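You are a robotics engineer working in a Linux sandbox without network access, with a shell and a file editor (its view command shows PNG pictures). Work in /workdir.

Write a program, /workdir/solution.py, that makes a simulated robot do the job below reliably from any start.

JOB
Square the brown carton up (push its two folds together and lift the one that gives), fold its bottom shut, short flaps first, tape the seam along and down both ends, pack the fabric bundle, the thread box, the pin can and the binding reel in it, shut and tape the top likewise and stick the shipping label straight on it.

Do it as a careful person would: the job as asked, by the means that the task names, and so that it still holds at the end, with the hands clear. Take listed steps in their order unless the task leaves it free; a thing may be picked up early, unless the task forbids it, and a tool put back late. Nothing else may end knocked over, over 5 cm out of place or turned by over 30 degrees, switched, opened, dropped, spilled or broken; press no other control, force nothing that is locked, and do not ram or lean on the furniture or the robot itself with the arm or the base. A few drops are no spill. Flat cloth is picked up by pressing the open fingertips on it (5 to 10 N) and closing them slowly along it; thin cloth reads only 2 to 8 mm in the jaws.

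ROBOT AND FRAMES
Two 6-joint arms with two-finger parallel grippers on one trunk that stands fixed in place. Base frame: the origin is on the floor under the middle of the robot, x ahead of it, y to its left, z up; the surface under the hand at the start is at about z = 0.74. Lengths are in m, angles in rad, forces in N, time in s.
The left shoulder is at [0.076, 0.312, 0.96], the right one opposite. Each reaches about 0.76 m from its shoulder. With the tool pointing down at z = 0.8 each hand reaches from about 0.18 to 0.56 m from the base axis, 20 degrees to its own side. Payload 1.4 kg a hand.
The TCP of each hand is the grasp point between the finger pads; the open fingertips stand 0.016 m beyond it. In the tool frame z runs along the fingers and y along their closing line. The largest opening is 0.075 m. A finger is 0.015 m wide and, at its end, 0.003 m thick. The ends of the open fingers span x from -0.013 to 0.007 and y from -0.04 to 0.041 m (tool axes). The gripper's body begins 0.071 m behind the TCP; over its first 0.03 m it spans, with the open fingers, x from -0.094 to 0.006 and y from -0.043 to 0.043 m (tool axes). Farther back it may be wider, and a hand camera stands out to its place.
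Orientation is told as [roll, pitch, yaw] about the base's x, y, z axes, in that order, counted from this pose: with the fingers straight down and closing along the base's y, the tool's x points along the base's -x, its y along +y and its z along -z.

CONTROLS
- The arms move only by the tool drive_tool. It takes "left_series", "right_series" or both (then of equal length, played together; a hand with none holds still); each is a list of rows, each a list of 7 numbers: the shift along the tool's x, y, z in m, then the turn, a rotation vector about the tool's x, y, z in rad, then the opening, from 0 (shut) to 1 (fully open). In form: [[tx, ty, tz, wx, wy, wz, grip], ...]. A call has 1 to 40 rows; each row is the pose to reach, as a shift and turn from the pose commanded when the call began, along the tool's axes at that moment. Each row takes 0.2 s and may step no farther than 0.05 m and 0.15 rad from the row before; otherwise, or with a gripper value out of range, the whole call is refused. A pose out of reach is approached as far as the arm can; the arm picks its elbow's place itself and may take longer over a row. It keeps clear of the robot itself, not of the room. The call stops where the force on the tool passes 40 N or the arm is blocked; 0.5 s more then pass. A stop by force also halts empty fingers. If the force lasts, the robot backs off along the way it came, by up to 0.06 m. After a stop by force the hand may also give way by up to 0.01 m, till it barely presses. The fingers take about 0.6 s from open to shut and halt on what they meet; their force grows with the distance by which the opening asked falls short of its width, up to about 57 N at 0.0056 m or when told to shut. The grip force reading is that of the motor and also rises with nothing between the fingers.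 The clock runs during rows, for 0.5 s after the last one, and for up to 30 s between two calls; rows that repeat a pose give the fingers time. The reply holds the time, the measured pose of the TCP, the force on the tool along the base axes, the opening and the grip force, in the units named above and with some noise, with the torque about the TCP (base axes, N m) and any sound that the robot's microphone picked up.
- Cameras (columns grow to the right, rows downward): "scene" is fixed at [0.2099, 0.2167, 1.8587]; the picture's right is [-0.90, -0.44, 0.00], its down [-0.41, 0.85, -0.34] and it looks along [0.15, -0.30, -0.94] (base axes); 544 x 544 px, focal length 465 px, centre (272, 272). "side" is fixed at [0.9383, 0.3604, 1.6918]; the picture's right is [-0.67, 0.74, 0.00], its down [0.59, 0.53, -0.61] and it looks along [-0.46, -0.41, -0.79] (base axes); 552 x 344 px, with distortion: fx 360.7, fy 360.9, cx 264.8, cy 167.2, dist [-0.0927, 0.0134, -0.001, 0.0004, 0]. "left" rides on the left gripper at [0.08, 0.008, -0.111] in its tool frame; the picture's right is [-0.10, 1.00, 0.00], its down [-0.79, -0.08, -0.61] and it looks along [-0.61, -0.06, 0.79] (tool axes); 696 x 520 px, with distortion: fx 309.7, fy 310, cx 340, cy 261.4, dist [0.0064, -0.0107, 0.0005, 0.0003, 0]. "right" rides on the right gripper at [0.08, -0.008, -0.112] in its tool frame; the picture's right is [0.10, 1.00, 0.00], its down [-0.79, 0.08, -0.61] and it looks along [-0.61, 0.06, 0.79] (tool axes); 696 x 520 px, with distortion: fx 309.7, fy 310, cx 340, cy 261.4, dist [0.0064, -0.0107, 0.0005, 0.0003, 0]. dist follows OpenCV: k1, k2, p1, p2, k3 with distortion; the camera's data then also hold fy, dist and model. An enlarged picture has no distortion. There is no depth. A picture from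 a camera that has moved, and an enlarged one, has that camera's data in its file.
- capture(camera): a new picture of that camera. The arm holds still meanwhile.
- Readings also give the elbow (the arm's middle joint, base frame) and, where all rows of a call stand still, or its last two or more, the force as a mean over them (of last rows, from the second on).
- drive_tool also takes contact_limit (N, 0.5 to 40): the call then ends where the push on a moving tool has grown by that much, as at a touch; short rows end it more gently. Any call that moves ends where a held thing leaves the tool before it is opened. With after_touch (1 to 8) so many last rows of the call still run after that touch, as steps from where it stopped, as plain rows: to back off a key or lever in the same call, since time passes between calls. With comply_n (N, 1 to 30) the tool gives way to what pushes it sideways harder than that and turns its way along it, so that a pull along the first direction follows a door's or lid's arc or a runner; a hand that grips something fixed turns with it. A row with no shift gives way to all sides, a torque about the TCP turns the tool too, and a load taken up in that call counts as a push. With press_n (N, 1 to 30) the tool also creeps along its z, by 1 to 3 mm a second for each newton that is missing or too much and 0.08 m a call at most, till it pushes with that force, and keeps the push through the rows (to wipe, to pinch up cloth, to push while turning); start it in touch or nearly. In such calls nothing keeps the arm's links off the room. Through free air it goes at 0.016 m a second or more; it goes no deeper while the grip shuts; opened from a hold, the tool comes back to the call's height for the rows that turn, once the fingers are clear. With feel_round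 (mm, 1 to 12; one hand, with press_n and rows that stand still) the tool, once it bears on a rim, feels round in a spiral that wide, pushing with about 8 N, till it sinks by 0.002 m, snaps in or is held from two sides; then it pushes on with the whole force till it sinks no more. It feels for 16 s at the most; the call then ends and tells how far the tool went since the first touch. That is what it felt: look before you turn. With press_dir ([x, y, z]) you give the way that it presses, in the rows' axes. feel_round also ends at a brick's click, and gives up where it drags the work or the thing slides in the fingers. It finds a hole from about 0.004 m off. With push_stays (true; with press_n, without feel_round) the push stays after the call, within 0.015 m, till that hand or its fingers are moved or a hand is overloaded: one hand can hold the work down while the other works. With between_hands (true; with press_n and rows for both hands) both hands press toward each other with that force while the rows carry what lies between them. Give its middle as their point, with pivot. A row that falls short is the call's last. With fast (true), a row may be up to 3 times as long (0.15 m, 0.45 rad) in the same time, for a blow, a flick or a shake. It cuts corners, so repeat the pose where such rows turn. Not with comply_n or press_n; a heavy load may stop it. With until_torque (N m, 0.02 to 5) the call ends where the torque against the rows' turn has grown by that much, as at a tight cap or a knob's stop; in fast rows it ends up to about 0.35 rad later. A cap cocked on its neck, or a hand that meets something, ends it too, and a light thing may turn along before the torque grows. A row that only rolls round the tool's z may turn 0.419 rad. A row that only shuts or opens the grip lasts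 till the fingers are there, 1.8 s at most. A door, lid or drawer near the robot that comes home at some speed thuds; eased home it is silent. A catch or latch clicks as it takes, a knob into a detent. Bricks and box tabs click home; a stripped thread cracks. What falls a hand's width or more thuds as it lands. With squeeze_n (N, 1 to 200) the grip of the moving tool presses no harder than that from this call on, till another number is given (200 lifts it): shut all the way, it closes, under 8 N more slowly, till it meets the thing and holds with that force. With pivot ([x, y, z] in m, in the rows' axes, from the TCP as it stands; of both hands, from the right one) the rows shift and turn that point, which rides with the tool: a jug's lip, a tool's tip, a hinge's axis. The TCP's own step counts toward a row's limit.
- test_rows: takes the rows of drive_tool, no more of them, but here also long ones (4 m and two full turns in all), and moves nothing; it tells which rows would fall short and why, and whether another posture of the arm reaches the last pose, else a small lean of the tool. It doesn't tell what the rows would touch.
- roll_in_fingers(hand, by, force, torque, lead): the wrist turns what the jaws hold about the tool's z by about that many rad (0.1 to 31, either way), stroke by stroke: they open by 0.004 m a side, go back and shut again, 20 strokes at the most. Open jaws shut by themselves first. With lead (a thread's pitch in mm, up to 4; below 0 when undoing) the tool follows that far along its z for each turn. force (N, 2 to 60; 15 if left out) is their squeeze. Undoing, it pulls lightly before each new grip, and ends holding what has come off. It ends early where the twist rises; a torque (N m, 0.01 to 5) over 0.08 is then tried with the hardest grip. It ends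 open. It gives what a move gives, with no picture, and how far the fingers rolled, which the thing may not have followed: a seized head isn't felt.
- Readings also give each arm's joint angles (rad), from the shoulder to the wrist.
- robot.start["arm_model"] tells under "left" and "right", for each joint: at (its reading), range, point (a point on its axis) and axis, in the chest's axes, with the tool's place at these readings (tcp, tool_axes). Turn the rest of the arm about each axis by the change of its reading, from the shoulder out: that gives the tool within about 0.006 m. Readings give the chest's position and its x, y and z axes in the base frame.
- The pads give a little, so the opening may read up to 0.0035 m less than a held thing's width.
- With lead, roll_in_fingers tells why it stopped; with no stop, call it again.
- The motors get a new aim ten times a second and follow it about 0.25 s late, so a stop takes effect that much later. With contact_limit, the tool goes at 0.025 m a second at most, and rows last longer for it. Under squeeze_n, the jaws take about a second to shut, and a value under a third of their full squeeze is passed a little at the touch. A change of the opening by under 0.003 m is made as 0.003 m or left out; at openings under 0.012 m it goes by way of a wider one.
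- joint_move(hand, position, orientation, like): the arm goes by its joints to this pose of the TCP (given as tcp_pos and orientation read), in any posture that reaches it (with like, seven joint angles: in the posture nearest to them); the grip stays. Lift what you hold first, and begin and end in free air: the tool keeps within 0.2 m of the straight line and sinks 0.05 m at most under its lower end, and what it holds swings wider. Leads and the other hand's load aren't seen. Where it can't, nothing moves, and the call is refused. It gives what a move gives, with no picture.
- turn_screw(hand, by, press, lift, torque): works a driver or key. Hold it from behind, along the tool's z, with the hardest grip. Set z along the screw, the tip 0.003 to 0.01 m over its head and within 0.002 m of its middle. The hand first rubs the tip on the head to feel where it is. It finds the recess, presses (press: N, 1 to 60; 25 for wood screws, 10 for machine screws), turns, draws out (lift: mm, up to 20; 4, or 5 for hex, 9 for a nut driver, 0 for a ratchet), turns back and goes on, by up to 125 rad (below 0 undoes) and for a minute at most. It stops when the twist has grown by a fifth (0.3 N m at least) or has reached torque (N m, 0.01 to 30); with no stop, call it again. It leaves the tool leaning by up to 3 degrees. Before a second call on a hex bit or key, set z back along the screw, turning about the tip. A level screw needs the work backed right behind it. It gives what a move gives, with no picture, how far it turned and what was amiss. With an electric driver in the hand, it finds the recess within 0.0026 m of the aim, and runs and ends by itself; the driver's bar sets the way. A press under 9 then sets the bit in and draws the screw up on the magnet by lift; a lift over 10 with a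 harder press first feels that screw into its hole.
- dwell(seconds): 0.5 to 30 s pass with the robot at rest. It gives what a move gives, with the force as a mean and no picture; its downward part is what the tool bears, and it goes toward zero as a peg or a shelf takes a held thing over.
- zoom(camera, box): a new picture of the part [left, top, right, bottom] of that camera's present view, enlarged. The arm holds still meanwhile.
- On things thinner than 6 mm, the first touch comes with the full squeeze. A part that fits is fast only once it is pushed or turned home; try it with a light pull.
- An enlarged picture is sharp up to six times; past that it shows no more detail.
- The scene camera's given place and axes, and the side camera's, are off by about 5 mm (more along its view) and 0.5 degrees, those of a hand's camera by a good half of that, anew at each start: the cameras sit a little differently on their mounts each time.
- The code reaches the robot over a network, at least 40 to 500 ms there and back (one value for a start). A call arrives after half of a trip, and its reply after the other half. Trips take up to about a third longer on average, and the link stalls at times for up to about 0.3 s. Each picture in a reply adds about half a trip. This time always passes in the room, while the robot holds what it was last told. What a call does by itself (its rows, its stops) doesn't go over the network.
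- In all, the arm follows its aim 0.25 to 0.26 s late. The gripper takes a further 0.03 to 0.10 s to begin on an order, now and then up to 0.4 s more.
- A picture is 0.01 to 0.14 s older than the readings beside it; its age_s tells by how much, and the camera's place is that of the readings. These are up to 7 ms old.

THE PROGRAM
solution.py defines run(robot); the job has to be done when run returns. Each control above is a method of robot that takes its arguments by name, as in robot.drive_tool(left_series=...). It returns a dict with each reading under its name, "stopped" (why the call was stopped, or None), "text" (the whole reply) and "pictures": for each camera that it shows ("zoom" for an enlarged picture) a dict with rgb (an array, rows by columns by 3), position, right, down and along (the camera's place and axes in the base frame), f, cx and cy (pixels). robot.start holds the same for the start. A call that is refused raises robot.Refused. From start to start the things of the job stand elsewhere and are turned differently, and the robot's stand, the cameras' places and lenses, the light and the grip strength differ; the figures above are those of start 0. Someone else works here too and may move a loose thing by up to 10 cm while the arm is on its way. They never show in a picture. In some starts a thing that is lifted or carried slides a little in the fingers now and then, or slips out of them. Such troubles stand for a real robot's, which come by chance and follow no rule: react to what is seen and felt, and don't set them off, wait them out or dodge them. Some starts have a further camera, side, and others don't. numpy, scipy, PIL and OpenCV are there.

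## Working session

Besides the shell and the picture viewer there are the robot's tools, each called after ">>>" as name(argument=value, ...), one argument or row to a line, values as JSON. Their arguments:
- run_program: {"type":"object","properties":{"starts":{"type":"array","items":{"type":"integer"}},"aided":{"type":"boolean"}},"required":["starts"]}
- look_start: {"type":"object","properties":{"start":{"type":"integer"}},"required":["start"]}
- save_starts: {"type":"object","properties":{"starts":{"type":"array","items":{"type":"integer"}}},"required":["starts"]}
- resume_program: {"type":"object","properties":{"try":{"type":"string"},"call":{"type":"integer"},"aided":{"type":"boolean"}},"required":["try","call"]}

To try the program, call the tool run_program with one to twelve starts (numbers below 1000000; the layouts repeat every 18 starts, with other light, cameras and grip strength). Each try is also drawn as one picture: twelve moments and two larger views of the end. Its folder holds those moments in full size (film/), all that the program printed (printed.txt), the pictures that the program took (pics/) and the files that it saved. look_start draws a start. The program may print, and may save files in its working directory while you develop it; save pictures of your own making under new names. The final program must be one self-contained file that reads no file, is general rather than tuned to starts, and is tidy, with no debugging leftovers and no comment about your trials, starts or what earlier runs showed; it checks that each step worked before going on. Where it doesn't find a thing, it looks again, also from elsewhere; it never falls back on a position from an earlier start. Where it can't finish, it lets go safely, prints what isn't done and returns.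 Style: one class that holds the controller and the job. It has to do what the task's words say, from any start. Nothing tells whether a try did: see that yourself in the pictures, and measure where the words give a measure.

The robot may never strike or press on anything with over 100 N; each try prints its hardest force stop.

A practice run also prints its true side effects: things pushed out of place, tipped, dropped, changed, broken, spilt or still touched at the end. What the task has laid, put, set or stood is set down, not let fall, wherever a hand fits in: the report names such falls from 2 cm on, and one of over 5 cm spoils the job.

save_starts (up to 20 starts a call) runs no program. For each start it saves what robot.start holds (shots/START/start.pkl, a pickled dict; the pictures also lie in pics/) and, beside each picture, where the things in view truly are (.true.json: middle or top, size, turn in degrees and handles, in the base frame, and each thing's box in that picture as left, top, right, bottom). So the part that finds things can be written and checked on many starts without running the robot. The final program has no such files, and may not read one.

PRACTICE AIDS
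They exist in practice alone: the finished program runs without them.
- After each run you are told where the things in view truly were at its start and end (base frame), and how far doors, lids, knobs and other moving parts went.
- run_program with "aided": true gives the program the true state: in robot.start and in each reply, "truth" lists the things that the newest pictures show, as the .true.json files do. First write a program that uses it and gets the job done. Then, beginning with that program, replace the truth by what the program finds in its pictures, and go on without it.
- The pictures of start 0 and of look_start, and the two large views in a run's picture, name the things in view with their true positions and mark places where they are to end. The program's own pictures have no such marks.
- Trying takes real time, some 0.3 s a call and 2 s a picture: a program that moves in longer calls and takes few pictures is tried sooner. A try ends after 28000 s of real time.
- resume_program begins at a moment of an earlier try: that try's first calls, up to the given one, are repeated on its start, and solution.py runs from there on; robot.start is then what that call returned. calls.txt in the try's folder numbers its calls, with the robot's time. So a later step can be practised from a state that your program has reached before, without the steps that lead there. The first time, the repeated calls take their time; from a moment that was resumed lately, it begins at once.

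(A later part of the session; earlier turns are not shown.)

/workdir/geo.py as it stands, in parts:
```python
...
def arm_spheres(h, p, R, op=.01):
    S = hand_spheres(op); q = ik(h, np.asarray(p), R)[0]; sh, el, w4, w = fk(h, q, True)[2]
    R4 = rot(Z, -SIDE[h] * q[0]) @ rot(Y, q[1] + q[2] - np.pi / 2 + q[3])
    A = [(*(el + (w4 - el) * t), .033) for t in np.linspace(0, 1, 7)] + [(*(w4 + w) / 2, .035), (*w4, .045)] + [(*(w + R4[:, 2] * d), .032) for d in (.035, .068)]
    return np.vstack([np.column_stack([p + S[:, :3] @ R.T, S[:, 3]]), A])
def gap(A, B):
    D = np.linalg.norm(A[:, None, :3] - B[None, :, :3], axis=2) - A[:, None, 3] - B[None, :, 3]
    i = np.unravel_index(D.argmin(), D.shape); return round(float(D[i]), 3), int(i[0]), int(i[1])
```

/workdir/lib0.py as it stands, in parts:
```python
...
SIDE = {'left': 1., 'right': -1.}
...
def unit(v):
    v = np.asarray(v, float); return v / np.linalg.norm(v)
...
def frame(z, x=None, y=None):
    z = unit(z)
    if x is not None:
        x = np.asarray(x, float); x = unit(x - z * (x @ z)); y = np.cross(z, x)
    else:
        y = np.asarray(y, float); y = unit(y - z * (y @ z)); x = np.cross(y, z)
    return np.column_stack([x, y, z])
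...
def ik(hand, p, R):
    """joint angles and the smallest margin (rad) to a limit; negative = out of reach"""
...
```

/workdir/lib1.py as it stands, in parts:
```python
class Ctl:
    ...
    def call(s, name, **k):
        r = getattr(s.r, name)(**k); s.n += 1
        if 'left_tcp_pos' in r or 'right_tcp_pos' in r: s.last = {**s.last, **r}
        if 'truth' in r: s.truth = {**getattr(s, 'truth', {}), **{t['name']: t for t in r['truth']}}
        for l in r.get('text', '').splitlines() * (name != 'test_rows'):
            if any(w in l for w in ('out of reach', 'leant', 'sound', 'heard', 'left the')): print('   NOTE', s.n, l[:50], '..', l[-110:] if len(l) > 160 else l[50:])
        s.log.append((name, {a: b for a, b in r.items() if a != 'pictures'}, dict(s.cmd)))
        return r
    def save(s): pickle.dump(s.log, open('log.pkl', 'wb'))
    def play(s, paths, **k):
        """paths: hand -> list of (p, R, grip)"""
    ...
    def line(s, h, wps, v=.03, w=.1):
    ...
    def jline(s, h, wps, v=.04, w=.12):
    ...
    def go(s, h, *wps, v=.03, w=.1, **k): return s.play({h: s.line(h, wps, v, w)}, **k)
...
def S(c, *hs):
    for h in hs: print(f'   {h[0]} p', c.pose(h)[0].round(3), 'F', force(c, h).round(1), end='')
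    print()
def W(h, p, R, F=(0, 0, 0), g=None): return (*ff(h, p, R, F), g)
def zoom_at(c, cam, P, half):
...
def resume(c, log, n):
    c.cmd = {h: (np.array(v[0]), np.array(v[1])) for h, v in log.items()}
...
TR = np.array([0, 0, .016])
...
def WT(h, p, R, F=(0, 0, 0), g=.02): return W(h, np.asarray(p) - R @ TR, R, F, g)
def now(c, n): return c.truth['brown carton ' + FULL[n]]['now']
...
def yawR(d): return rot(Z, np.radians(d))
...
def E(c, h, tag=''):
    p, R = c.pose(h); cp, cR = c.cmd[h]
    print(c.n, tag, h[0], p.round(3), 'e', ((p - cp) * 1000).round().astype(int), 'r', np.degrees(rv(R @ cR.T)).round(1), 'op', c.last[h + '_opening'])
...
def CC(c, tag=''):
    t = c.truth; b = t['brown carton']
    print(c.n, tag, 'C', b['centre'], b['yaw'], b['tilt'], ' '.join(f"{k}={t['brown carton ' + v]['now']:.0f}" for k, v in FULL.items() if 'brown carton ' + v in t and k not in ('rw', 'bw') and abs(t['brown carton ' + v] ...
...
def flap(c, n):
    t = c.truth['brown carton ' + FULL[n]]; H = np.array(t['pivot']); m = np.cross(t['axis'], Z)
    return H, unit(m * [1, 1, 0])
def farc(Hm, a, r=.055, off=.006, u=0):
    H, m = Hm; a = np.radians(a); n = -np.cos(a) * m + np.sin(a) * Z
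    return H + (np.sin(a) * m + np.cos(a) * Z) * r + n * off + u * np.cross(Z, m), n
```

```bash
cd /workdir && cat lib0.py lib1.py geo.py mk.py dry.py
```

```text
import numpy as np, pickle
from scipy.spatial.transform import Rotation as Rot
np.set_printoptions(precision=4, suppress=True, linewidth=170)
X, Y, Z = np.eye(3)
DOWN = np.diag([-1., 1., -1.])
SIDE = {'left': 1., 'right': -1.}
LIM = np.array([[-2.58, 3.0], [-1.535, 2.059], [0.035, 3.054], [-1.535, 1.535], [0.035, 3.106], [-2.059, 2.059]])
def unit(v):
    v = np.asarray(v, float); return v / np.linalg.norm(v)
def rot(axis, ang): return Rot.from_rotvec(unit(axis) * ang).as_matrix()
def rv(R): return Rot.from_matrix(R).as_rotvec()
def frame(z, x=None, y=None):
    z = unit(z)
    if x is not None:
        x = np.asarray(x, float); x = unit(x - z * (x @ z)); y = np.cross(z, x)
    else:
        y = np.asarray(y, float); y = unit(y - z * (y @ z)); x = np.cross(y, z)
    return np.column_stack([x, y, z])
def rpy2R(o): return Rot.from_euler('xyz', o).as_matrix() @ DOWN
def R2rpy(R): return Rot.from_matrix(R @ DOWN.T).as_euler('xyz')
L1, L2, A2, L3, LT, OT = 0.264, np.hypot(.245, .06), np.arctan2(.06, .245), 0.074, 0.1663, 0.044
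R0 = np.array([[0, 0, 1.], [0, 1, 0], [-1, 0, 0]])
def fk(hand, q, full=False):
    s = SIDE[hand]
    Rb = rot(Z, -s * q[0])
    sh = np.array([.06, .3 * s, .96]) + Rb @ [.02, 0, 0]
    el = sh + Rb @ rot(Y, q[1]) @ [0, 0, L1]
    a = q[1] + q[2] - np.pi / 2
    w4 = el + Rb @ rot(Y, a) @ [.245, 0, .06]
    R4 = Rb @ rot(Y, a + q[3])
    w = w4 + R4 @ [L3, 0, 0]
    R = R4 @ rot(Z, s * (q[4] - np.pi / 2)) @ rot(X, -s * q[5]) @ R0
    p = w + R @ [OT, 0, LT]
    return (p, R, [sh, el, w4, w]) if full else (p, R)
def ik(hand, p, R):
    """joint angles and the smallest margin (rad) to a limit; negative = out of reach"""
    s = SIDE[hand]
    w = p - R @ [OT, 0, LT]
    d = w - [.06, .3 * s, .96]
    yaw = np.arctan2(d[1], d[0])
    Rb = rot(Z, yaw)
    z = Rb.T @ R[:, 2]
    b = np.arcsin(np.clip(z[1], -1, 1))
    pitch = np.arctan2(-z[2], z[0])
    if pitch < -2.0: pitch += 2 * np.pi
    M = (Rb @ rot(Y, pitch) @ rot(Z, b)).T @ R @ R0.T
    roll = np.arctan2(M[2, 1], M[1, 1])
    r = np.hypot(d[0], d[1]) - .02 - L3 * np.cos(pitch); h = d[2] + L3 * np.sin(pitch)
    D = np.hypot(r, h)
    c = (D * D - L1 * L1 - L2 * L2) / (2 * L1 * L2)
    e = np.arccos(np.clip(c, -1, 1))
    q2 = np.arctan2(r, h) - np.arctan2(L2 * np.sin(e), L1 + L2 * np.cos(e))
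    q3 = e + A2
    q = np.array([-s * yaw, q2, q3, pitch - (q2 + q3 - np.pi / 2), s * b + np.pi / 2, -s * roll])
    m = min((q - LIM[:, 0]).min(), (LIM[:, 1] - q).min(), (L1 + L2 - D) * 10)
    return q, m
def jac(hand, q):
    p, R = fk(hand, q); J = np.zeros((6, 6))
    for i in range(6):
        d = np.zeros(6); d[i] = 1e-5; p1, R1 = fk(hand, q + d)
        J[:3, i] = (p1 - p) / 1e-5; J[3:, i] = rv(R1 @ R.T) / 1e-5
    return J
class Ctl:
    def __init__(s, robot):
        s.r = robot; s.last = robot.start; s.n = 0; s.log = []
        s.cmd = {h: s.pose(h) for h in SIDE}
        s.grip = {h: min(1., s.last[h + '_opening'] / .0749) for h in SIDE}
    def pose(s, h): return np.array(s.last[h + '_tcp_pos']), rpy2R(s.last[h + '_orientation'])
    def q(s, h): return np.array(s.last[h + '_joint angles'])[[0, 1, 3, 4, 5, 6]]
    def call(s, name, **k):
        r = getattr(s.r, name)(**k); s.n += 1
        if 'left_tcp_pos' in r or 'right_tcp_pos' in r: s.last = {**s.last, **r}
        if 'truth' in r: s.truth = {**getattr(s, 'truth', {}), **{t['name']: t for t in r['truth']}}
        for l in r.get('text', '').splitlines() * (name != 'test_rows'):
            if any(w in l for w in ('out of reach', 'leant', 'sound', 'heard', 'left the')): print('   NOTE', s.n, l[:50], '..', l[-110:] if len(l) > 160 else l[50:])
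        s.log.append((name, {a: b for a, b in r.items() if a != 'pictures'}, dict(s.cmd)))
        return r
    def save(s): pickle.dump(s.log, open('log.pkl', 'wb'))
    def play(s, paths, **k):
        """paths: hand -> list of (p, R, grip)"""
        n = max(len(v) for v in paths.values())
        paths = {h: v + [v[-1]] * (n - len(v)) for h, v in paths.items()}
        for i in range(0, n, 40):
            a = {}
            for h, v in paths.items():
                p0, R0_ = s.cmd[h]
                a[h + '_series'] = [[*map(float, R0_.T @ (p - p0)), *map(float, rv(R0_.T @ R)), float(g)] for p, R, g in v[i:i + 40]]
            for h, v in paths.items():
                p, R, g = v[min(i + 39, n - 1)]; s.cmd[h] = (p, R); s.grip[h] = g
            r = s.call('drive_tool', **a, **k)
            if r['stopped']:
                print('   STOPPED', s.n, r['stopped'])
                for h in paths: s.cmd[h] = s.pose(h)
                break
        return r
    def line(s, h, wps, v=.03, w=.1):
        p0, R0_ = s.cmd[h]; g0 = s.grip[h]; out = []
        for wp in wps:
            p, R, g = (list(wp) + [None, None])[:3]
            p = p0 if p is None else np.asarray(p, float); R = R0_ if R is None else R; g = g0 if g is None else g
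            d = rv(R @ R0_.T); n = max(1, int(np.ceil(max(np.linalg.norm(p - p0) / v, np.linalg.norm(d) / w))))
            for i in range(1, n + 1):
                out.append((p0 + (p - p0) * i / n, Rot.from_rotvec(d * i / n).as_matrix() @ R0_, g0 + (g - g0) * i / n))
            p0, R0_, g0 = p, R, g
        m = min(ik(h, p, R)[1] for p, R, g in out)
        if m < 0: print('   WARN unreachable', h, round(m, 3))
        return out
    def jline(s, h, wps, v=.04, w=.12):
        q0 = ik(h, *s.cmd[h])[0]; g0 = s.grip[h]; out = []
        for wp in wps:
            p, R, g = (list(wp) + [None])[:3]; g = g0 if g is None else g
            q, m = ik(h, np.asarray(p, float), R)
            if m < 0: print('   WARN unreachable', h, round(m, 3), q)
            q = np.clip(q, LIM[:, 0], LIM[:, 1])
            T = [fk(h, q0 + (q - q0) * t) for t in np.linspace(0, 1, 21)]
            n = max(1, int(np.ceil(20 * max(max(np.linalg.norm(a[0] - b[0]) / v, np.linalg.norm(rv(a[1] @ b[1].T)) / w) for a, b in zip(T, T[1:])))))
            out += [(*fk(h, q0 + (q - q0) * i / n), g0 + (g - g0) * i / n) for i in range(1, n + 1)]
            q0, g0 = q, g
        return out
    def go(s, h, *wps, v=.03, w=.1, **k): return s.play({h: s.line(h, wps, v, w)}, **k)
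    def jgo(s, h, *wps, **k): return s.play({h: s.jline(h, wps)}, **k)
    def st(s, h, tag=''):
        p, R = s.pose(h); c = s.cmd[h]
        print(f"{s.n} {tag} {h[0]} p {p} err {(p - c[0]) * 1000} rerr {np.degrees(rv(R @ c[1].T)).round(1)} F {s.last[h + '_ft_force']} op {s.last[h + '_opening']} gf {s.last[h + '_grasp_force']}")
CAM_P = {'left': np.array([.08, .008, -.111]), 'right': np.array([.08, -.008, -.112])}
CAM_Z = {'left': unit([-.61, -.06, .79]), 'right': unit([-.61, .06, .79])}
def view(h, target, dist, R):
    """TCP place so that the hand camera looks at target from dist"""
    return np.asarray(target) - R @ (CAM_P[h] + CAM_Z[h] * dist)
def T(c, tag='', cap=None):
    if cap: c.call('capture', camera=cap)
    t = c.truth; b = t.get('brown carton', {})
    print(c.n, tag, 'C', b.get('centre'), b.get('yaw'), b.get('tilt'), ' '.join(''.join(w[0] for w in n.split()[2:]) + f"={v['now']:.0f}" for n, v in sorted(t.items()) if 'now' in v))
KQ = np.array([80, 80, 80, 10, 10, 10.]); FR = np.array([.005, .018, .018, .015, .007, .008])
def ff(h, p, R, F):
    q, m = ik(h, np.asarray(p, float), R)
    qc = q + jac(h, q)[:3].T @ np.asarray(F, float) / KQ
    if m < 0 or (qc < LIM[:, 0]).any() or (qc > LIM[:, 1]).any() or qc[2] < A2: print('   WARN ff', h, q, qc)
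    return fk(h, qc)
def force(c, h):
    """force that the tool exerts"""
    q = c.q(h); e = ik(h, *c.cmd[h])[0] - q
    w = 1 / (FR * KQ)
    return np.linalg.lstsq(jac(h, q)[:3].T * w[:, None], e * KQ * w, rcond=None)[0]
def S(c, *hs):
    for h in hs: print(f'   {h[0]} p', c.pose(h)[0].round(3), 'F', force(c, h).round(1), end='')
    print()
def W(h, p, R, F=(0, 0, 0), g=None): return (*ff(h, p, R, F), g)
def zoom_at(c, cam, P, half):
    if cam in SIDE:
        p, R = c.pose(cam); S0 = c.r.start['pictures'][cam] if 'pictures' in c.r.start and cam in c.r.start['pictures'] else None
        s = -SIDE[cam]
        A = np.array([unit([.10 * s, 1, 0]), unit([-.79, .08 * s, -.61]), CAM_Z[cam]]) @ R.T
        v = A @ (np.asarray(P) - p - R @ CAM_P[cam]); u = v[:2] / v[2] * 310 + [340, 261]; r = half / v[2] * 310; size = (696, 520)
    else:
        if cam not in c.__dict__.setdefault('fix', {}): c.fix[cam] = c.call('capture', camera=cam)['pictures'][cam]
        S0 = c.fix[cam]
        v = np.array([S0['right'], S0['down'], S0['along']]) @ (np.asarray(P) - S0['position']); u = v[:2] / v[2] * S0['f'] + [S0['cx'], S0['cy']]; r = half / v[2] * S0['f']; size = S0['rgb'].shape[1::-1]
    k = size[1] / size[0]
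    box = [max(0, u[0] - r), max(0, u[1] - r * k), min(size[0], u[0] + r), min(size[1], u[1] + r * k)]
    return c.call('zoom', camera=cam, box=[int(b) for b in box])
def resume(c, log, n):
    c.cmd = {h: (np.array(v[0]), np.array(v[1])) for h, v in log.items()}
def A(c, *names): return ' '.join(f"{n}={c.truth['brown carton ' + FULL[n]]['now']:.1f}" for n in names)
FULL = {a[0] + b[0] + 'f': f'{a} {b} flap' for a in ('left', 'right', 'front', 'back') for b in ('top', 'bottom')}
FULL.update({a[0] + 'w': a + ' wall' for a in ('left', 'right', 'back')})
def P(c, n): return np.array(c.truth['brown carton ' + FULL[n]]['centre'])
TR = np.array([0, 0, .016])
def tip(c, h): return c.pose(h)[0] + c.pose(h)[1] @ TR
def WT(h, p, R, F=(0, 0, 0), g=.02): return W(h, np.asarray(p) - R @ TR, R, F, g)
def now(c, n): return c.truth['brown carton ' + FULL[n]]['now']
def piv(c, n): return np.array(c.truth['brown carton ' + FULL[n]]['pivot'])
def yawR(d): return rot(Z, np.radians(d))
def GG(tau, flip):
    t = np.radians(tau); return frame(np.sin(t) * X - np.cos(t) * Z, y=-Y if flip else Y)
def E(c, h, tag=''):
    p, R = c.pose(h); cp, cR = c.cmd[h]
    print(c.n, tag, h[0], p.round(3), 'e', ((p - cp) * 1000).round().astype(int), 'r', np.degrees(rv(R @ cR.T)).round(1), 'op', c.last[h + '_opening'])
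def TT(c, n):
    t = c.truth.get(n); print('  ', n, t and {k: v for k, v in t.items() if k not in ('name', 'box', 'size')})
def WW(h, p, R, Fs, g=None):
    """Fs: list of (world point, force exerted by the tool)"""
    q, m = ik(h, np.asarray(p, float), R); J = jac(h, q)
    qc = q + sum(J[:3].T @ np.asarray(F, float) + J[3:].T @ np.cross(P - p, F) for P, F in Fs) / KQ
    if m < 0 or (qc < LIM[:, 0]).any() or (qc > LIM[:, 1]).any() or qc[2] < A2: print('   WARN WW', h, q.round(2), qc.round(2))
    return (*fk(h, qc), g)
GA, GT, GW = -.018, 15, 3.9
def gunR(psi, gam):
    s = yawR(psi) @ X; g = np.radians(gam); a = -Z * np.cos(g) + s * np.sin(g); b = s * np.cos(g) + Z * np.sin(g)
    return np.column_stack([a, b, np.cross(a, b)])
def WG(roller, psi, gam, F=(0, 0, 0)):
    G = gunR(psi, gam); roller = np.asarray(roller, float); p = roller + G @ [GA - .167, .03, 0]
    return WW('right', p, G @ GG(GT, 1), [(roller, np.asarray(F, float)), (p + G @ [.05 - GA, .01, 0], Z * GW)], 0)
def roller(c):
    p, R = c.pose('right'); G = R @ GG(GT, 1).T
    return p - G @ [GA - .167, .03, 0]
def gforce(c):
    h = 'right'; q = c.q(h); e = (ik(h, *c.cmd[h])[0] - q) * KQ; J = jac(h, q); p, R = c.pose(h); G = R @ GG(GT, 1).T
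    e = e - J[:3].T @ Z * GW - J[3:].T @ np.cross(G @ [.05 - GA, .01, 0], Z * GW)
    M = np.column_stack([J[:3].T @ f + J[3:].T @ np.cross(roller(c) - p, f) for f in np.eye(3)]); w = 1 / (FR * KQ)
    return np.linalg.lstsq(M * w[:, None], e * w, rcond=None)[0]
def GS(c, tag=''): print(c.n, tag, 'roller', roller(c).round(3), 'F', gforce(c).round(1), 'op', c.last['right_opening'])
def GTr(c):
    c.call('capture', camera='scene'); t = c.truth.get('red tape gun')
    if t: print('   gun', t['centre'], t['yaw'], t['tilt'], t['foot_top_z'], t.get('handles'), 'read ctr', (roller(c) + c.pose('right')[1] @ GG(GT, 1).T @ [-.137, .048, 0]).round(3))
def CC(c, tag=''):
    t = c.truth; b = t['brown carton']
    print(c.n, tag, 'C', b['centre'], b['yaw'], b['tilt'], ' '.join(f"{k}={t['brown carton ' + v]['now']:.0f}" for k, v in FULL.items() if 'brown carton ' + v in t and k not in ('rw', 'bw') and abs(t['brown carton ' + v]['now']) > 1.5))
def relax(h, p, R, m=.06):
    ax = np.cross(np.asarray(p) - [.06, .3 * SIDE[h], p[2]], Z)
    for t in range(0, 60, 2):
        R1 = rot(ax, np.radians(t)) @ R
        if ik(h, np.asarray(p), R1)[1] > m: return R1
    return R
def flap(c, n):
    t = c.truth['brown carton ' + FULL[n]]; H = np.array(t['pivot']); m = np.cross(t['axis'], Z)
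    return H, unit(m * [1, 1, 0])
def farc(Hm, a, r=.055, off=.006, u=0):
    H, m = Hm; a = np.radians(a); n = -np.cos(a) * m + np.sin(a) * Z
    return H + (np.sin(a) * m + np.cos(a) * Z) * r + n * off + u * np.cross(Z, m), n
def hand_spheres(op):
    S = []
    for sg in (1, -1):
        for x, z, r in ((0, .012, .004), (-.004, -.004, .007), (-.008, -.02, .011), (-.028, -.02, .008), (-.008, -.048, .015), (-.035, -.045, .014), (-.06, -.052, .013), (-.082, -.058, .011)):
            S.append((x, sg * (op / 2 + r * .8), z, r))
    for x in (-.005, -.031, -.057, -.083):
        for y in (-.032, 0, .032): S.append((x, y, -.075, .014))
    for z in (-.105, -.135, -.166, -.2): S.append((-.044, 0, z, .033))
    S += [(0, 0, -.118, .007), (.025, 0, -.118, .007), (.05, 0, -.118, .007), (.075, 0, -.118, .007), (.092, 0, -.12, .016)]
    return np.array(S)
def arm_spheres(h, p, R, op=.01):
    S = hand_spheres(op); q = ik(h, np.asarray(p), R)[0]; sh, el, w4, w = fk(h, q, True)[2]
    R4 = rot(Z, -SIDE[h] * q[0]) @ rot(Y, q[1] + q[2] - np.pi / 2 + q[3])
    A = [(*(el + (w4 - el) * t), .033) for t in np.linspace(0, 1, 7)] + [(*(w4 + w) / 2, .035), (*w4, .045)] + [(*(w + R4[:, 2] * d), .032) for d in (.035, .068)]
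    return np.vstack([np.column_stack([p + S[:, :3] @ R.T, S[:, 3]]), A])
def gap(A, B):
    D = np.linalg.norm(A[:, None, :3] - B[None, :, :3], axis=2) - A[:, None, 3] - B[None, :, 3]
    i = np.unravel_index(D.argmin(), D.shape); return round(float(D[i]), 3), int(i[0]), int(i[1])
#!/usr/bin/env python3
"""mk.py exp.py [run call]: build solution.py; with run+call embeds the commanded poses at that call as CMD"""
import sys,pickle,glob
s=open('lib0.py').read()+open('lib1.py').read()+open('geo.py').read()
if len(sys.argv)>2:
    a=sys.argv[2].split('_'); d=glob.glob(f'runs/{int(a[0]):03d}_start'+(a[1] if len(a)>1 else '*'))[0]; log=pickle.load(open(d+'/log.pkl','rb')); n=int(sys.argv[3]); e=log[n-1] if n>0 else log[-1]
    s+='CMD='+repr({h:(v[0].tolist(),v[1].tolist()) for h,v in e[2].items()})+'\n'
    print(d,len(log),open(d+'/calls.txt').read().splitlines()[-1])
open('solution.py','w').write(s+open(sys.argv[1]).read())
#!/usr/bin/env python3
"""dry.py start: run solution.py on a perfect kinematic robot (reach warnings only)"""
import sys,pickle,numpy as np,os
ns={}; exec(open('solution.py').read(),ns)
import glob
TRUTH=[]
if len(sys.argv)>2:
    d={}
    for n,r,c in pickle.load(open(glob.glob(f'runs/{int(sys.argv[2]):03d}_start{sys.argv[1]}')[0]+'/log.pkl','rb')): d.update({t['name']:t for t in r.get('truth',[])})
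    TRUTH=list(d.values())
class Rb:
    class Refused(Exception): pass
    def __init__(s,n):
        s.start=pickle.load(open(f'shots/{n}/start.pkl','rb')); s.s=dict(s.start)
        s.p={h:(np.array(s.s[h+'_tcp_pos']),ns['rpy2R'](s.s[h+'_orientation'])) for h in ('left','right')}
        if 'CMD' in ns:
            s.p={h:(np.array(v[0]),np.array(v[1])) for h,v in ns['CMD'].items()}; s.upd(); s.start=dict(s.s)
    def upd(s):
        for h,(p,R) in s.p.items():
            q=ns['ik'](h,p,R)[0]; s.s.update({h+'_tcp_pos':p,h+'_orientation':ns['R2rpy'](R),h+'_joint angles':np.insert(q,2,0)})
        s.s.update(stopped=None,text='')
    def drive_tool(s,**k):
        for h in s.p:
            if h+'_series' in k:
                a=np.array(k[h+'_series']); d=np.diff(np.vstack([np.zeros(7),a]),axis=0)
                if np.linalg.norm(d[:,:3],axis=1).max()>.05: print('LONG ROW')
                p,R=s.p[h]; s.p[h]=(p+R@a[-1,:3],R@ns['Rot'].from_rotvec(a[-1,3:6]).as_matrix())
        g=ns['gap'](*[ns['arm_spheres'](h,*s.p[h],.075*k.get(h+'_series',[[.3]])[-1][-1]) for h in s.p]); s.k=s.__dict__.get('k',0)+1
        if g[0]<.04: print('gap',s.k,g)
        s.upd(); return dict(s.s)
    def __getattr__(s,n):
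        return lambda **k: {**s.s,'pictures':{**s.start['pictures'],'zoom':s.start['pictures']['scene']},'truth':TRUTH,'stopped':None}
import builtins; pr=builtins.print
ns['print']=lambda *a,**k: pr(*a,**k) if a and any(w in str(a[0]) for w in ('WARN','LONG')) else None
os.chdir('/workdir'); r=Rb(int(sys.argv[1])); os.chdir('/tmp'); ns['run'](r); pr('dry ok')
```

```bash
cd /workdir && for f in e6.py e11.py e12.py e13.py e14.py e16.py e17.py; do echo "#### $f"; cat $f; done; ls runs
```

```text
#### e6.py
def run(robot):
    c = Ctl(robot); c.call('capture',camera='scene')
    t=c.truth['brown carton']; x=t['centre'][0]-.004; yl=t['centre'][1]+.102; yr=yl-.36
    G=.5 if x>.48 else .02
    def RS(t,k=.25): return frame([0.0,-np.sin(np.radians(t)),-np.cos(np.radians(t))], x=[-k,-1,0])
    def RN(t): return frame([0.1,np.sin(np.radians(t)),-np.cos(np.radians(t))], x=[-1,0,0])
    TIP=np.array([.007,0,.016]); TR=np.array([0,0,.016])
    def tip(h): return c.pose(h)[0]+c.pose(h)[1]@(TIP if h=='left' else TR)
    def WL(p,R,F=(0,0,0)): return W('left',p-R@TIP,R,F,G)
    def WR(p,R,F=(0,0,0),g=.02): return W('right',p-R@TR,R,F,g)
    RL=RS(11.3,0); RR=RN(0)
    c.play({'right': c.jline('right', [WR([x,yr-.013,.85],RR), WR([x,yr-.013,.76],RR)]), 'left': c.jline('left', [WL([x-.05,yl+.004,.88],RL), WL([x-.02,yl+.004,.76],RL)])})
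    c.play({'right': c.line('right', [WR([x,yr-.013,.729],RR)],v=.01), 'left': c.line('left', [WL([x,yl+.004,.728],RL)],v=.01)})
    pl=tip('left'); pr=tip('right'); print(pl,pr); L=.355
    def both(h,f):
        p=np.array([x,pr[1]+np.sqrt(L**2-h*h),pl[2]+h+.001]); d=unit([0,pr[1]-p[1],-h])*f
        c.play({'left': c.line('left', [WL(p,RL,d)],v=.008), 'right': c.line('right', [WR(pr,RR,[0,-d[1],-8])],v=.008)})
        a=c.truth['brown carton left wall']['now']; print(f"f{f} h{h}: a {a} tipL {tip('left').round(4)} tipR {tip('right').round(4)} C {c.truth['brown carton']['centre']} {c.truth['brown carton']['tilt']}")
        return a
    for h,f in ((0,1),(0,8),(.03,10),(.06,15),(.09,20),(.12,20),(.15,22),(.18,26)):
        if both(h,f)>10: break
    S(c,'left','right')
    c.save()
#### e11.py
def run(robot):
    c = Ctl(robot); resume(c,CMD,0); c.grip={'left':.5,'right':.02}; c.call('capture',camera='scene'); h='right'
    p,R=c.pose(h); pl,RL=c.pose('left')
    c.play({h:c.line(h,[(p+[0,-.02,.05],R),(p+[-.1,-.15,.15],R)]),'left':c.line('left',[(pl+[-.05,.1,.08],RL)])})
    R0_=frame(yawR(20)@X,y=-Z); Ra=lambda a: rot(Y,np.radians(a))@R0_
    g=P(c,'bbf')+[-.012,0,0]; print(g)
    c.jgo(h,(g-Ra(22)[:,2]*.08+[-.0,-.05,.03],Ra(30),.8),(g-Ra(22)[:,2]*.07,Ra(22),.8)); c.go(h,(g,Ra(22)),v=.015); E(c,h); CC(c)
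    c.go(h,(None,None,0)); CC(c,'shut'); E(c,h)
    for a,p in ((30,g+[0,0,.05]),(50,[.44,.02,.96]),(80,[.48,0,.985]),(82,[.48,0,.955])):
        c.go(h,(np.array(p),Ra(a)),v=.02); CC(c,a)
    E(c,h); c.go(h,(None,None,.6)); CC(c,'open'); c.go(h,(np.array([.44,-.06,1.04]),Ra(70))); CC(c); zoom_at(c,'side',[.45,0,.87],.25)
    c.save()
#### e12.py
def run(robot):
    c = Ctl(robot); resume(c,CMD,0); c.grip={'left':.5,'right':0}; c.call('capture',camera='scene'); h='right'
    R0_=frame(yawR(20)@X,y=-Z); Ra=lambda a: rot(Y,np.radians(a))@R0_
    for a,p in ((92,[.43,-.06,.99]),(93,[.44,-.06,.96])):
        c.go(h,(np.array(p),Ra(a)),v=.02); CC(c,a)
    E(c,h); c.go(h,(None,None,.5)); CC(c,'open'); c.go(h,(np.array([.43,-.09,1.02]),Ra(80))); CC(c)
    M={'left':P(c,'lbf'),'right':P(c,'rbf')}; d=unit(M['left']-M['right']); print(M)
    if M['left'][0]>.5: M={'left':np.array([.41,.1,.942]),'right':np.array([.41,-.1,.942])}
    def RT(th,t=15):
        u=rot(Z,-np.radians(th))@d
        return frame(-Z*np.cos(np.radians(t))+u*np.sin(np.radians(t)),x=-u)
    th=180-now(c,'lw')
    c.play({k:c.jline(k,[(M[k]+[0,0,.075],relax(k,M[k]+[0,0,.075],RT(th)),.6)]) for k in M})
    c.play({k:c.line(k,[(M[k]+[0,0,.005],RT(th))],v=.015) for k in M}); CC(c); c.play({k:c.line(k,[(None,None,0)]) for k in M}); CC(c,'shut')
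    M={'left':np.array([.43,.1,.942]),'right':np.array([.43,-.1,.942])}; d=Y
    for t in (90,60,25,90):
        c.play({k:c.line(k,[(M[k]+[0,0,.01],RT(t))]) for k in M}); CC(c,180-t); E(c,'left'); E(c,'right')
    c.play({k:c.line(k,[(None,None,.5)]) for k in M}); CC(c,'open')
    c.play({k:c.line(k,[(M[k]+[0,0,.075],RT(90,25))]) for k in M}); CC(c,'free')
    c.save()
#### e13.py
def run(robot):
    c = Ctl(robot); resume(c,CMD,0); c.grip={'left':0,'right':0}; c.call('capture',camera='scene')
    c.play({k:c.line(k,[(c.cmd[k][0]+[.01,0,.02],),(c.cmd[k][0]+[.025,0,.02],),(c.cmd[k][0]+[.025,0,.003],)],v=.01) for k in SIDE}); CC(c)
    c.play({k:c.line(k,[(None,None,.5)]) for k in SIDE}); CC(c,'open')
    H={'left':piv(c,'lbf'),'right':piv(c,'rbf')}; print(H, piv(c,'fbf'), piv(c,'bbf'))
    def RF(k,t): return frame([.25,-SIDE[k]*np.tan(np.radians(t)),-1],x=-X)
    def arc(k,a,r=.055,off=.006):
        a=np.radians(a); u=np.array([0,-SIDE[k]*np.sin(a),np.cos(a)]); n=np.array([0,SIDE[k]*np.cos(a),np.sin(a)])
        return H[k]+[-.02,0,0]+u*r+n*off,n
    c.play({k:c.line(k,[(c.cmd[k][0]+[0,0,.065],RF(k,10)),WT(k,arc(k,0,.1,.04)[0],RF(k,30)),WT(k,arc(k,0,.055,.025)[0],RF(k,30))]) for k in SIDE}); CC(c,'out')
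    def to(aa,t,fk=1):
        c.play({k:c.line(k,[WT(k,arc(k,a)[0],RF(k,t),-arc(k,a)[1]*fk*min(a,55)/57*.27/.055) for a in aa],v=.01) for k in SIDE}); CC(c,aa[-1]); S(c,'left','right')
    to((0,15,30,45),30); to((60,75,90),30); to((75,60,45,30),30,0); to((45,60,75,90,105,120),25); to((105,90,75,60),30,0)
    c.save()
#### e14.py
def run(robot):
    c = Ctl(robot); resume(c,CMD,0); c.grip={'left':.5,'right':.5}; c.call('capture',camera='scene')
    H={'left':flap(c,'lbf'),'right':flap(c,'rbf')}; print(H)
    def RF(k,t): return frame([.25,-SIDE[k]*np.tan(np.radians(t)),-1],x=-X)
    def to(aa,t,f):
        c.play({k:c.line(k,[WT(k,farc(H[k],a,u=-.02*SIDE[k])[0],RF(k,t),-farc(H[k],a)[1]*f) for a in aa],v=.01) for k in SIDE}); CC(c,aa[-1]); S(c,'left','right')
    to((75,90,105,120),20,4); to((135,145),8,4); to((120,90,60),20,0)
    c.play({k:c.line(k,[(c.cmd[k][0]+[0,.05*SIDE[k],.08],)]) for k in SIDE}); CC(c,'free'); c.call('dwell',seconds=5); CC(c)
    H={'left':flap(c,'fbf'),'right':flap(c,'bbf')}
    if H['left'][0][0]<.3: return
    R={'left':frame([1,-.6,-1],x=-X),'right':frame([.5,.7,-1],x=-X)}
    c.play({k:c.line(k,[WT(k,farc(H[k],0,.11,.03)[0]+[0,.04*SIDE[k],0],R[k]),WT(k,farc(H[k],0,.058,.025)[0],R[k])]) for k in SIDE}); CC(c,'out')
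    def to(aa,bb,f):
        c.play({k:c.line(k,[WT(k,farc(H[k],a,.058)[0],R[k],-farc(H[k],a)[1]*f*min(1,a/25)) for a in v],v=.01) for k,v in (('left',aa),('right',bb))}); CC(c,(aa[-1],bb[-1])); S(c,'left','right')
    to((0,15,30),(0,15,30),7); to((45,60),(45,60),7)
    zoom_at(c,'side',[.46,0,.92],.2)
    c.save()
#### e16.py
def run(robot):
    c = Ctl(robot); resume(c,CMD,0); c.grip={'left':.02,'right':.02}; c.call('capture',camera='scene')
    a,b=flap(c,'lbf'),flap(c,'rbf'); C=(a[0]+b[0])/2; e=unit(a[0]-b[0]); F=flap(c,'fbf'); B=flap(c,'bbf'); m=F[1]
    RA=frame(m*.3+e*.12-Z,x=-m); pa=C-m*.015
    def PB(be,back=0,g=None,t=.7):
        u=np.sin(np.radians(be))*B[1]+np.cos(np.radians(be))*Z; R=frame(-u*np.cos(t)-e*np.sin(t),x=e)
        return B[0]+u*.058+e*.075-R[:,2]*back,R,g
    def p0(back,g): return PB(0,back)[0],PB(15)[1],g
    c.play({'right':c.jline('right',[WT('right',pa+[0,-.03,.09],RA,g=1),WT('right',pa+[0,0,.04],RA,g=1)]),'left':c.jline('left',[p0(.06,.6)])}); CC(c,'out')
    c.go('right',WT('right',pa+[0,0,-.016],RA,[0,0,-4],1),v=.01); CC(c,'hold')
    c.go('left',p0(0,.6),v=.015); c.go('left',PB(15,0,0)); CC(c,'pinch'); c.go('left',PB(25),PB(35),v=.01); CC(c,35); E(c,'left')
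    RB=frame([1,.7,-1.2],x=-X)
    c.go('right',WT('right',pa+[0,-.01,.08],RA,g=1),WT('right',pa+[-.03,-.08,.12],RB,g=.02),WT('right',farc(F,0,.11,.04,-.05)[0],RB),WT('right',farc(F,0,.058,.03,-.03)[0],RB)); CC(c,'off')
    for aa in ((0,15,30),(45,60),(75,90)):
        c.go('right',*[WT('right',farc(F,a+12*min(1,a/30),.058,u=-.03)[0],RB) for a in aa],v=.01); CC(c,aa[-1]); E(c,'right'); E(c,'left')
    zoom_at(c,'side',[.46,0,.92],.2)
    c.save()
#### e17.py
def run(robot):
    c = Ctl(robot); rng=np.random.default_rng(0); out=[]
    for rep in range(8):
        gl,gr=[(1,1),(0.02,.02),(1,.02),(.02,1)][rep%4]
        while True:
            pr=np.array([.38,-.02,1.0])+rng.normal(0,.02,3); Rr=frame([.7,.3,-1]+rng.normal(0,.3,3),x=rng.normal(0,1,3)*[1,1,0]-X*.5)
            if ik('right',pr,Rr)[1]>.1: break
        pl0=np.array([.33,.3,1.0]); Rl0=frame([.7,0,-1],x=-X)
        c.call('joint_move',hand='left',position=pl0.tolist(),orientation=R2rpy(Rl0).tolist()); c.call('joint_move',hand='right',position=pr.tolist(),orientation=R2rpy(Rr).tolist())
        c.cmd={'left':(pl0,Rl0),'right':(pr,Rr)}; c.play({'left':[(pl0,Rl0,gl)]*4,'right':[(pr,Rr,gr)]*4})
        A=arm_spheres('right',pr,Rr,gr*.075); n=0
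        while n<25:
            R=frame([.7,-.4,-1]+rng.normal(0,.45,3),x=rng.normal(0,1,3)*[1,1,0]-X*.5); p1=pr+[0,.02,.03]+rng.normal(0,.06,3); p0=p1+[0,.22,0]+rng.normal(0,.04,3)
            if min(ik('left',p,R)[1] for p in (p0,(p0+p1)/2,p1))<.08 or gap(arm_spheres('left',p1,R,gl*.075),A)[0]>0 or gap(arm_spheres('left',p0,R,gl*.075),A)[0]<.08: continue
            ps=[p0+(p1-p0)*t for t in np.linspace(0,1,40)]; n+=1
            r=c.call('test_rows',left_series=[[*map(float,Rl0.T@(p-pl0)),*map(float,rv(Rl0.T@R)),gl] for p in ps])
            out.append((pr,Rr,gr,ps,R,gl,r['text']))
    print(out[0][-1][:700]); pickle.dump(out,open('probe.pkl','wb'))
002_start9
003_start9
004_start9
005_start9
006_start9
007_start9
008_start9
009_start9
010_start9
011_start9
012_start9
013_start9
014_start9
015_start9
016_start9
017_start9
018_start9
019_start9
020_start5
021_start5
022_start5
023_start5
024_start5
024_start9
025_start5
026_start5
027_start5
028_start5
029_start5
030_start5
031_start5
032_start5
033_start5
034_start5
035_start5
036_start5
037_start5
038_start5
039_start5
040_start5
041_start5
```

View /workdir/start0/pics/000_scene.png

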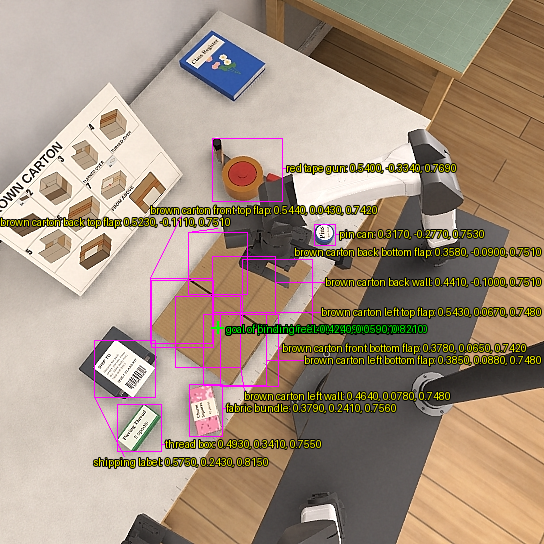

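```bash
cd /workdir && cat > t.py <<'E'
exec(open('lib0.py').read()+open('lib1.py').read()+open('geo.py').read())
C=np.array([.461,.007,.904]); e=yawR(95)@X; m=yawR(5)@X
import itertools
for name,(ha,hb) in (('A=right',('right','left')),):
  for far in (1,-1):
    res=[]
    for pa,sa,da,t,ue,r in itertools.product((.1,.3,.45),(0,.15),(-.03,-.015,0,.02),(40,55,70,80),(.075,.085),(.05,)):
        s=SIDE[hb]
        RA=frame(m*pa+e*sa*s-Z,x=-m); p=C+m*da-Z*.014-RA@TR; mA=ik(ha,p,RA)[1]
        if mA<.03: continue
        SA=arm_spheres(ha,p,RA,.075); H=C+far*m*.078; mi=-far*m
        # clearance to the other long flap
        o=SA[(SA[:,2]-SA[:,3]<C[2]+.08)]; cl=(.075-((o[:,:3]-C)@mi+o[:,3])).min()
        if cl<.004: continue
        for sg in (1,-1):
            g=[];mm=[]
            for be in (0,20,40,55,90):
                u=np.sin(np.radians(be))*mi+np.cos(np.radians(be))*Z; tt=np.radians(t); R=frame(-u*np.cos(tt)-s*e*np.sin(tt),x=sg*(s*e*np.cos(tt)-u*np.sin(tt)))
                q=H+u*r+s*e*ue; mm.append(ik(hb,q,R)[1]); g.append(gap(SA,arm_spheres(hb,q,R,.04 if be==0 else .004))[0])
            res.append((min(g[:3]) if min(mm[:4])>.03 else -1,pa,sa,da,t,ue,sg,round(mA,2),np.round(mm,2),g[:4],round(cl,3)))
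    res.sort(key=lambda a:-a[0]); print(name,'far' if far>0 else 'near')
    for a in res[:6]: print(a)
E
python3 t.py
```

```text
A=right far
(0.04, 0.1, 0.15, -0.03, 40, 0.085, -1, np.float64(0.24), array([ 0.2 ,  0.21,  0.25,  0.3 , -0.1 ]), [0.04, 0.044, 0.044, 0.044], np.float64(0.027))
(0.038, 0.1, 0.15, -0.03, 55, 0.085, -1, np.float64(0.24), array([0.19, 0.21, 0.26, 0.31, 0.01]), [0.038, 0.041, 0.041, 0.041], np.float64(0.027))
(0.035, 0.1, 0.15, -0.03, 70, 0.085, 1, np.float64(0.24), array([ 0.37,  0.45,  0.53,  0.58, -0.1 ]), [0.035, 0.038, 0.037, 0.036], np.float64(0.027))
(0.035, 0.1, 0.15, -0.03, 70, 0.085, -1, np.float64(0.24), array([0.06, 0.12, 0.2 , 0.28, 0.14]), [0.035, 0.038, 0.038, 0.038], np.float64(0.027))
(0.034, 0.1, 0.15, -0.015, 40, 0.085, -1, np.float64(0.12), array([ 0.2 ,  0.21,  0.25,  0.3 , -0.1 ]), [0.034, 0.038, 0.037, 0.04], np.float64(0.042))
(0.033, 0.1, 0.15, -0.03, 40, 0.075, -1, np.float64(0.24), array([ 0.18,  0.18,  0.23,  0.29, -0.09]), [0.033, 0.037, 0.037, 0.037], np.float64(0.027))
A=right near
(0.033, 0.3, 0.15, 0, 80, 0.085, 1, np.float64(0.4), array([ 0.3 ,  0.21,  0.14,  0.09, -0.01]), [0.037, 0.04, 0.033, 0.032], np.float64(0.006))
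(0.032, 0.3, 0.15, 0, 70, 0.085, 1, np.float64(0.4), array([ 0.44,  0.33,  0.23,  0.17, -1.13]), [0.038, 0.041, 0.032, 0.032], np.float64(0.006))
(0.029, 0.45, 0.15, 0, 70, 0.085, 1, np.float64(0.68), array([ 0.44,  0.33,  0.23,  0.17, -1.13]), [0.031, 0.034, 0.029, 0.029], np.float64(0.019))
(0.027, 0.3, 0.15, -0.015, 70, 0.085, 1, np.float64(0.52), array([ 0.44,  0.33,  0.23,  0.17, -1.13]), [0.027, 0.03, 0.027, 0.025], np.float64(0.021))
(0.027, 0.3, 0.15, 0, 80, 0.075, 1, np.float64(0.4), array([0.32, 0.24, 0.16, 0.1 , 0.02]), [0.032, 0.035, 0.027, 0.026], np.float64(0.006))
(0.027, 0.45, 0.15, 0, 80, 0.085, 1, np.float64(0.68), array([ 0.3 ,  0.21,  0.14,  0.09, -0.01]), [0.031, 0.033, 0.027, 0.027], np.float64(0.019))
```

```bash
cd /workdir && cat > e18.py <<'E'
def run(robot):
    c = Ctl(robot); resume(c,CMD,0); c.grip={'left':.02,'right':.02}; c.call('capture',camera='scene')
    a,b=flap(c,'lbf'),flap(c,'rbf'); C=(a[0]+b[0])/2; e=unit(a[0]-b[0]); F=flap(c,'fbf'); B=flap(c,'bbf'); m=F[1]
    RA=frame(m*.15+e*.15-Z,x=-m); pa=C-m*.028
    def PB(be,back=0,g=None,t=.9,f=0):
        u=np.sin(np.radians(be))*B[1]+np.cos(np.radians(be))*Z; R=frame(-u*np.cos(t)-e*np.sin(t),x=u)
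        return W('left',B[0]+u*.055+e*.083-R[:,2]*back,R,-Z*f,g)
    def p0(back,g): return PB(0,back)[0],PB(10)[1],g
    c.play({'right':c.jline('right',[WT('right',pa+[0,-.03,.09],RA,g=1),WT('right',pa+[0,0,.04],RA,g=1)]),'left':c.jline('left',[p0(.06,.6)])}); CC(c,'out')
    c.go('right',WT('right',pa+[0,0,-.016],RA,[0,0,-4],1),v=.01); CC(c,'hold')
    c.go('left',p0(0,.6),v=.015); c.go('left',PB(10,0,0)); CC(c,'pinch'); c.go('left',PB(25,f=2),PB(40,f=3),PB(52,f=3),v=.01); CC(c,52); E(c,'left')
    RR=frame([.8,.8,-1],x=-X); RL=frame([.5,-.9,-1],x=-X)
    c.go('right',WT('right',pa+[0,-.01,.09],RA,g=1),WT('right',pa+[-.03,-.10,.13],RR,g=.02),WT('right',farc(F,0,.11,.04,-.06)[0],RR),WT('right',farc(F,0,.058,.03,-.02)[0],RR)); CC(c,'off')
    c.go('left',PB(70,f=3)); CC(c,70); c.go('left',PB(50),PB(35,0,.5),PB(35,.05,.5)); CC(c,'rel')
    F=flap(c,'fbf'); B=flap(c,'bbf'); b0=now(c,'bbf')
    c.go('left',WT('left',farc(B,b0,.058,.05,-.06)[0]+Z*.03,RL),WT('left',farc(B,b0,.058,.025,-.02)[0],RL)); CC(c,'pre')
    for aa,bb in (((0,10,20),(b0,b0+10,b0+20)),((35,50),(b0+30,75)),((70,90),(85,90))):
        c.play({'right':c.line('right',[WT('right',farc(F,a,.058,u=-.01)[0],RR,-farc(F,a)[1]*min(a/10,5)) for a in aa],v=.01),
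                'left':c.line('left',[WT('left',farc(B,a,.058,u=-.01)[0],RL,-farc(B,a)[1]*min((a-b0)/10,5)) for a in bb],v=.01)}); CC(c,aa[-1]); S(c,'left','right')
    zoom_at(c,'side',[.46,0,.92],.2)
    c.save()
E
python3 mk.py e18.py 37 6 && python3 dry.py 5 37
```

```text
runs/037_start5 11 62 130.5 s zoom
   WARN ff right [0.5596 0.8574 0.4742 1.6019 1.5511 0.7032] [0.5596 0.8574 0.4742 1.6019 1.5511 0.7032]
   WARN unreachable right -0.067 [0.5596 0.8574 0.4742 1.6019 1.5511 0.7032]
   WARN ff left [0.0477 1.2294 0.2402 1.7764 0.6751 1.4373] [0.0477 1.2294 0.2402 1.7764 0.6751 1.4373]
   WARN ff left [0.138  1.2899 0.2402 1.6027 0.6708 1.5821] [0.138  1.2899 0.2402 1.6027 0.6708 1.5821]
   WARN ff right [0.5957 0.9835 0.2402 1.7092 1.5586 0.7385] [0.5957 0.9835 0.2402 1.7092 1.5586 0.7385]
   WARN unreachable right -0.174
   WARN ff left [0.2524 1.0933 0.2402 1.1915 1.0237 0.5684] [0.2524 1.0933 0.2402 1.1915 1.0237 0.5684]
dry ok
```

```bash
cd /workdir && sed -i "s#'rb')): d.update#'rb'))[:int(sys.argv[3]) if len(sys.argv)>3 else None]: d.update#" dry.py && python3 dry.py 5 37 6
```

```text
   WARN ff right [0.567  0.9781 0.2402 1.7229 1.5083 0.4947] [0.567  0.9781 0.2402 1.7229 1.5083 0.4947]
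   WARN unreachable right -0.188 [0.567  0.9781 0.2402 1.7229 1.5083 0.4947]
   WARN ff right [0.6025 0.9897 0.2402 1.7092 1.5154 0.5295] [0.6025 0.9897 0.2402 1.7092 1.5154 0.5295]
   WARN unreachable right -0.174
dry ok
```

```bash
cd /workdir && python3 - <<'E'
s=open('e18.py').read()
s=s.replace("WT('right',pa+[0,-.03,.09],RA,g=1),WT('right',pa+[0,0,.04],RA,g=1)","WT('right',pa+[0,-.03,.09],RH,g=1),WT('right',pa+[0,0,.04],RA,g=1)")
s=s.replace("WT('right',pa+[0,-.01,.09],RA,g=1)","WT('right',pa+[0,-.01,.09],RH,g=1)")
s=s.replace("pa=C-m*.028","pa=C-m*.028; RH=frame(m*.3+e*.3-Z,x=-m)")
open('e18.py','w').write(s)
E
python3 mk.py e18.py 37 6 && python3 dry.py 5 37 6
```

```text
runs/037_start5 11 62 130.5 s zoom
dry ok
```

>>> resume_program(
  try="037_start5",
  call=57,
  aided=true,
)

```text
start 5: the program ran to its end; ended at 153 s after 15 calls; force stops 0; side effects: wr carton back bottom is still touched; wr carton front bottom is still touched; picture: runs/042_start5/film.png
truly, at the start (base frame, m): brown carton middle [0.499, 0.164, 0.742], turned -90.0 degrees; fabric bundle middle [0.415, 0.359, 0.756], turned 75.0 degrees; brown carton inside top [0.462, 0.164, 0.821], turned -90.0 degrees; thread box middle [0.518, 0.42, 0.755], turned -93.0 degrees; pin can middle [0.438, -0.167, 0.753], turned -144.0 degrees; binding reel middle [0.44, -0.312, 0.757], turned 58.0 degrees; shipping label middle [0.635, 0.4, 0.815], turned -76.0 degrees
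truly, at the end (base frame, m): brown carton middle [0.432, -0.015, 0.862], turned -68.0 degrees; fabric bundle middle [0.415, 0.359, 0.756], turned 75.0 degrees; brown carton inside top [0.506, 0.015, 0.9], turned -68.0 degrees; thread box middle [0.518, 0.42, 0.755], turned -93.0 degrees; pin can middle [0.436, -0.169, 0.753], turned -144.0 degrees; binding reel middle [0.44, -0.312, 0.757], turned 58.0 degrees; shipping label middle [0.635, 0.4, 0.815], turned -76.0 degrees; brown carton front bottom flap middle [0.435, -0.014, 0.946], turned to 3.3 degrees (shut 90.0, open 0.0); brown carton left bottom flap middle [0.483, 0.071, 0.903], turned to 88.4 degrees (shut 90.0, open 0.0); brown carton back bottom flap middle [0.547, 0.024, 0.915], turned to 77.8 degrees (shut 90.0, open 0.0); brown carton right bottom flap middle [0.533, -0.047, 0.903], turned to 89.4 degrees (shut 90.0, open 0.0); brown carton left wall middle [0.469, 0.108, 0.862], turned to 87.5 degrees (shut 90.0, open 0.0); brown carton back wall middle [0.583, 0.039, 0.862], turned to 92.5 degrees (shut 90.0, open 0.0); brown carton front top flap middle [0.431, -0.015, 0.779], turned to -1.8 degrees (shut 90.0, open 0.0); brown carton right wall middle [0.546, -0.084, 0.862], turned to 87.5 degrees (shut 90.0, open 0.0); brown carton left top flap middle [0.469, 0.109, 0.783], turned to -1.2 degrees (shut 90.0, open 0.0)
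truly, parts that move: brown carton left bottom flap turns from 90 (shut) to 0 (open) degrees: 75 at the start, 75 to 100.3 on the way, 88.4 at the end; brown carton right bottom flap turns from 90 (shut) to 0 (open) degrees: 68.6 at the start, 68.6 to 109 on the way, 89.4 at the end; brown carton front bottom flap turns from 90 (shut) to 0 (open) degrees: -1.2 at the start, -1.5 to 9.6 on the way, 3.3 at the end; brown carton left wall turns from 90 (shut) to 0 (open) degrees: 87.5 at the start, 87.4 to 89.8 on the way, 87.5 at the end; brown carton right wall turns from 90 (shut) to 0 (open) degrees: 87.5 at the start, 87.4 to 89.8 on the way, 87.5 at the end; brown carton back bottom flap turns from 90 (shut) to 0 (open) degrees: -1.8 at the start, -1.8 to 78.7 on the way, 77.8 at the end; brown carton back wall turns from 90 (shut) to 0 (open) degrees: 92.5 at the start, 90.2 to 92.6 on the way, 92.5 at the end; brown carton left top flap turns from 90 (shut) to 0 (open) degrees: -1.2 at the start, -1.2 to -1.2 on the way, -1.2 at the end
2 out C [0.381, 0.004, 0.862] -85.0 90 lbf=75 rbf=69 bbf=-2 lw=88
3 hold C [0.381, 0.004, 0.862] -85.0 90 lbf=100 rbf=109 bbf=-2 lw=88
5 pinch C [0.384, 0.004, 0.862] -85.0 90 lbf=100 rbf=109 bbf=10 lw=88
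6 52 C [0.396, 0.004, 0.866] -80.0 89 lbf=100 rbf=105 ftf=-3 bbf=44 lw=87
6  l [0.501 0.101 0.944] e [16  9 25] r [-3.9  0.4  2.9] op 0.0032
7 off C [0.39, -0.006, 0.864] -82.0 88 lbf=87 rbf=87 ftf=-3 bbf=48 lw=90
8 70 C [0.386, -0.004, 0.864] -83.0 89 lbf=88 rbf=88 ftf=-3 bbf=66 lw=90
9 rel C [0.383, -0.007, 0.862] -83.0 90 lbf=84 rbf=86 ftf=2 bbf=31 lw=89
10 pre C [0.383, -0.007, 0.862] -83.0 90 lbf=84 rbf=86 ftf=2 bbf=31 lw=89
11 20 C [0.379, -0.012, 0.864] -83.0 90 lbf=86 rbf=87 ftf=2 fbf=7 bbf=44 lw=90
   l p [0.502 0.028 0.959] F [-1.3 -1.6 -3.3]   r p [ 0.381 -0.025  0.966] F [ 2.2 -0.6  0.3]
12 50 C [0.396, -0.019, 0.862] -77.0 90 lbf=88 rbf=88 fbf=10 btf=4 bbf=66 lw=90
   l p [0.501 0.029 0.942] F [-3.3 -1.2 -5.2]   r p [ 0.393 -0.029  0.933] F [ 4.1 -0.7  0.1]
13 90 C [0.432, -0.015, 0.862] -68.0 90 lbf=88 rbf=89 ftf=-2 fbf=3 btf=4 bbf=79 lw=88
   l p [0.482 0.029 0.919] F [-0.9 -0.4 -3.2]   r p [ 0.417 -0.028  0.902] F [ 0.4 -0.  -1.2]
```

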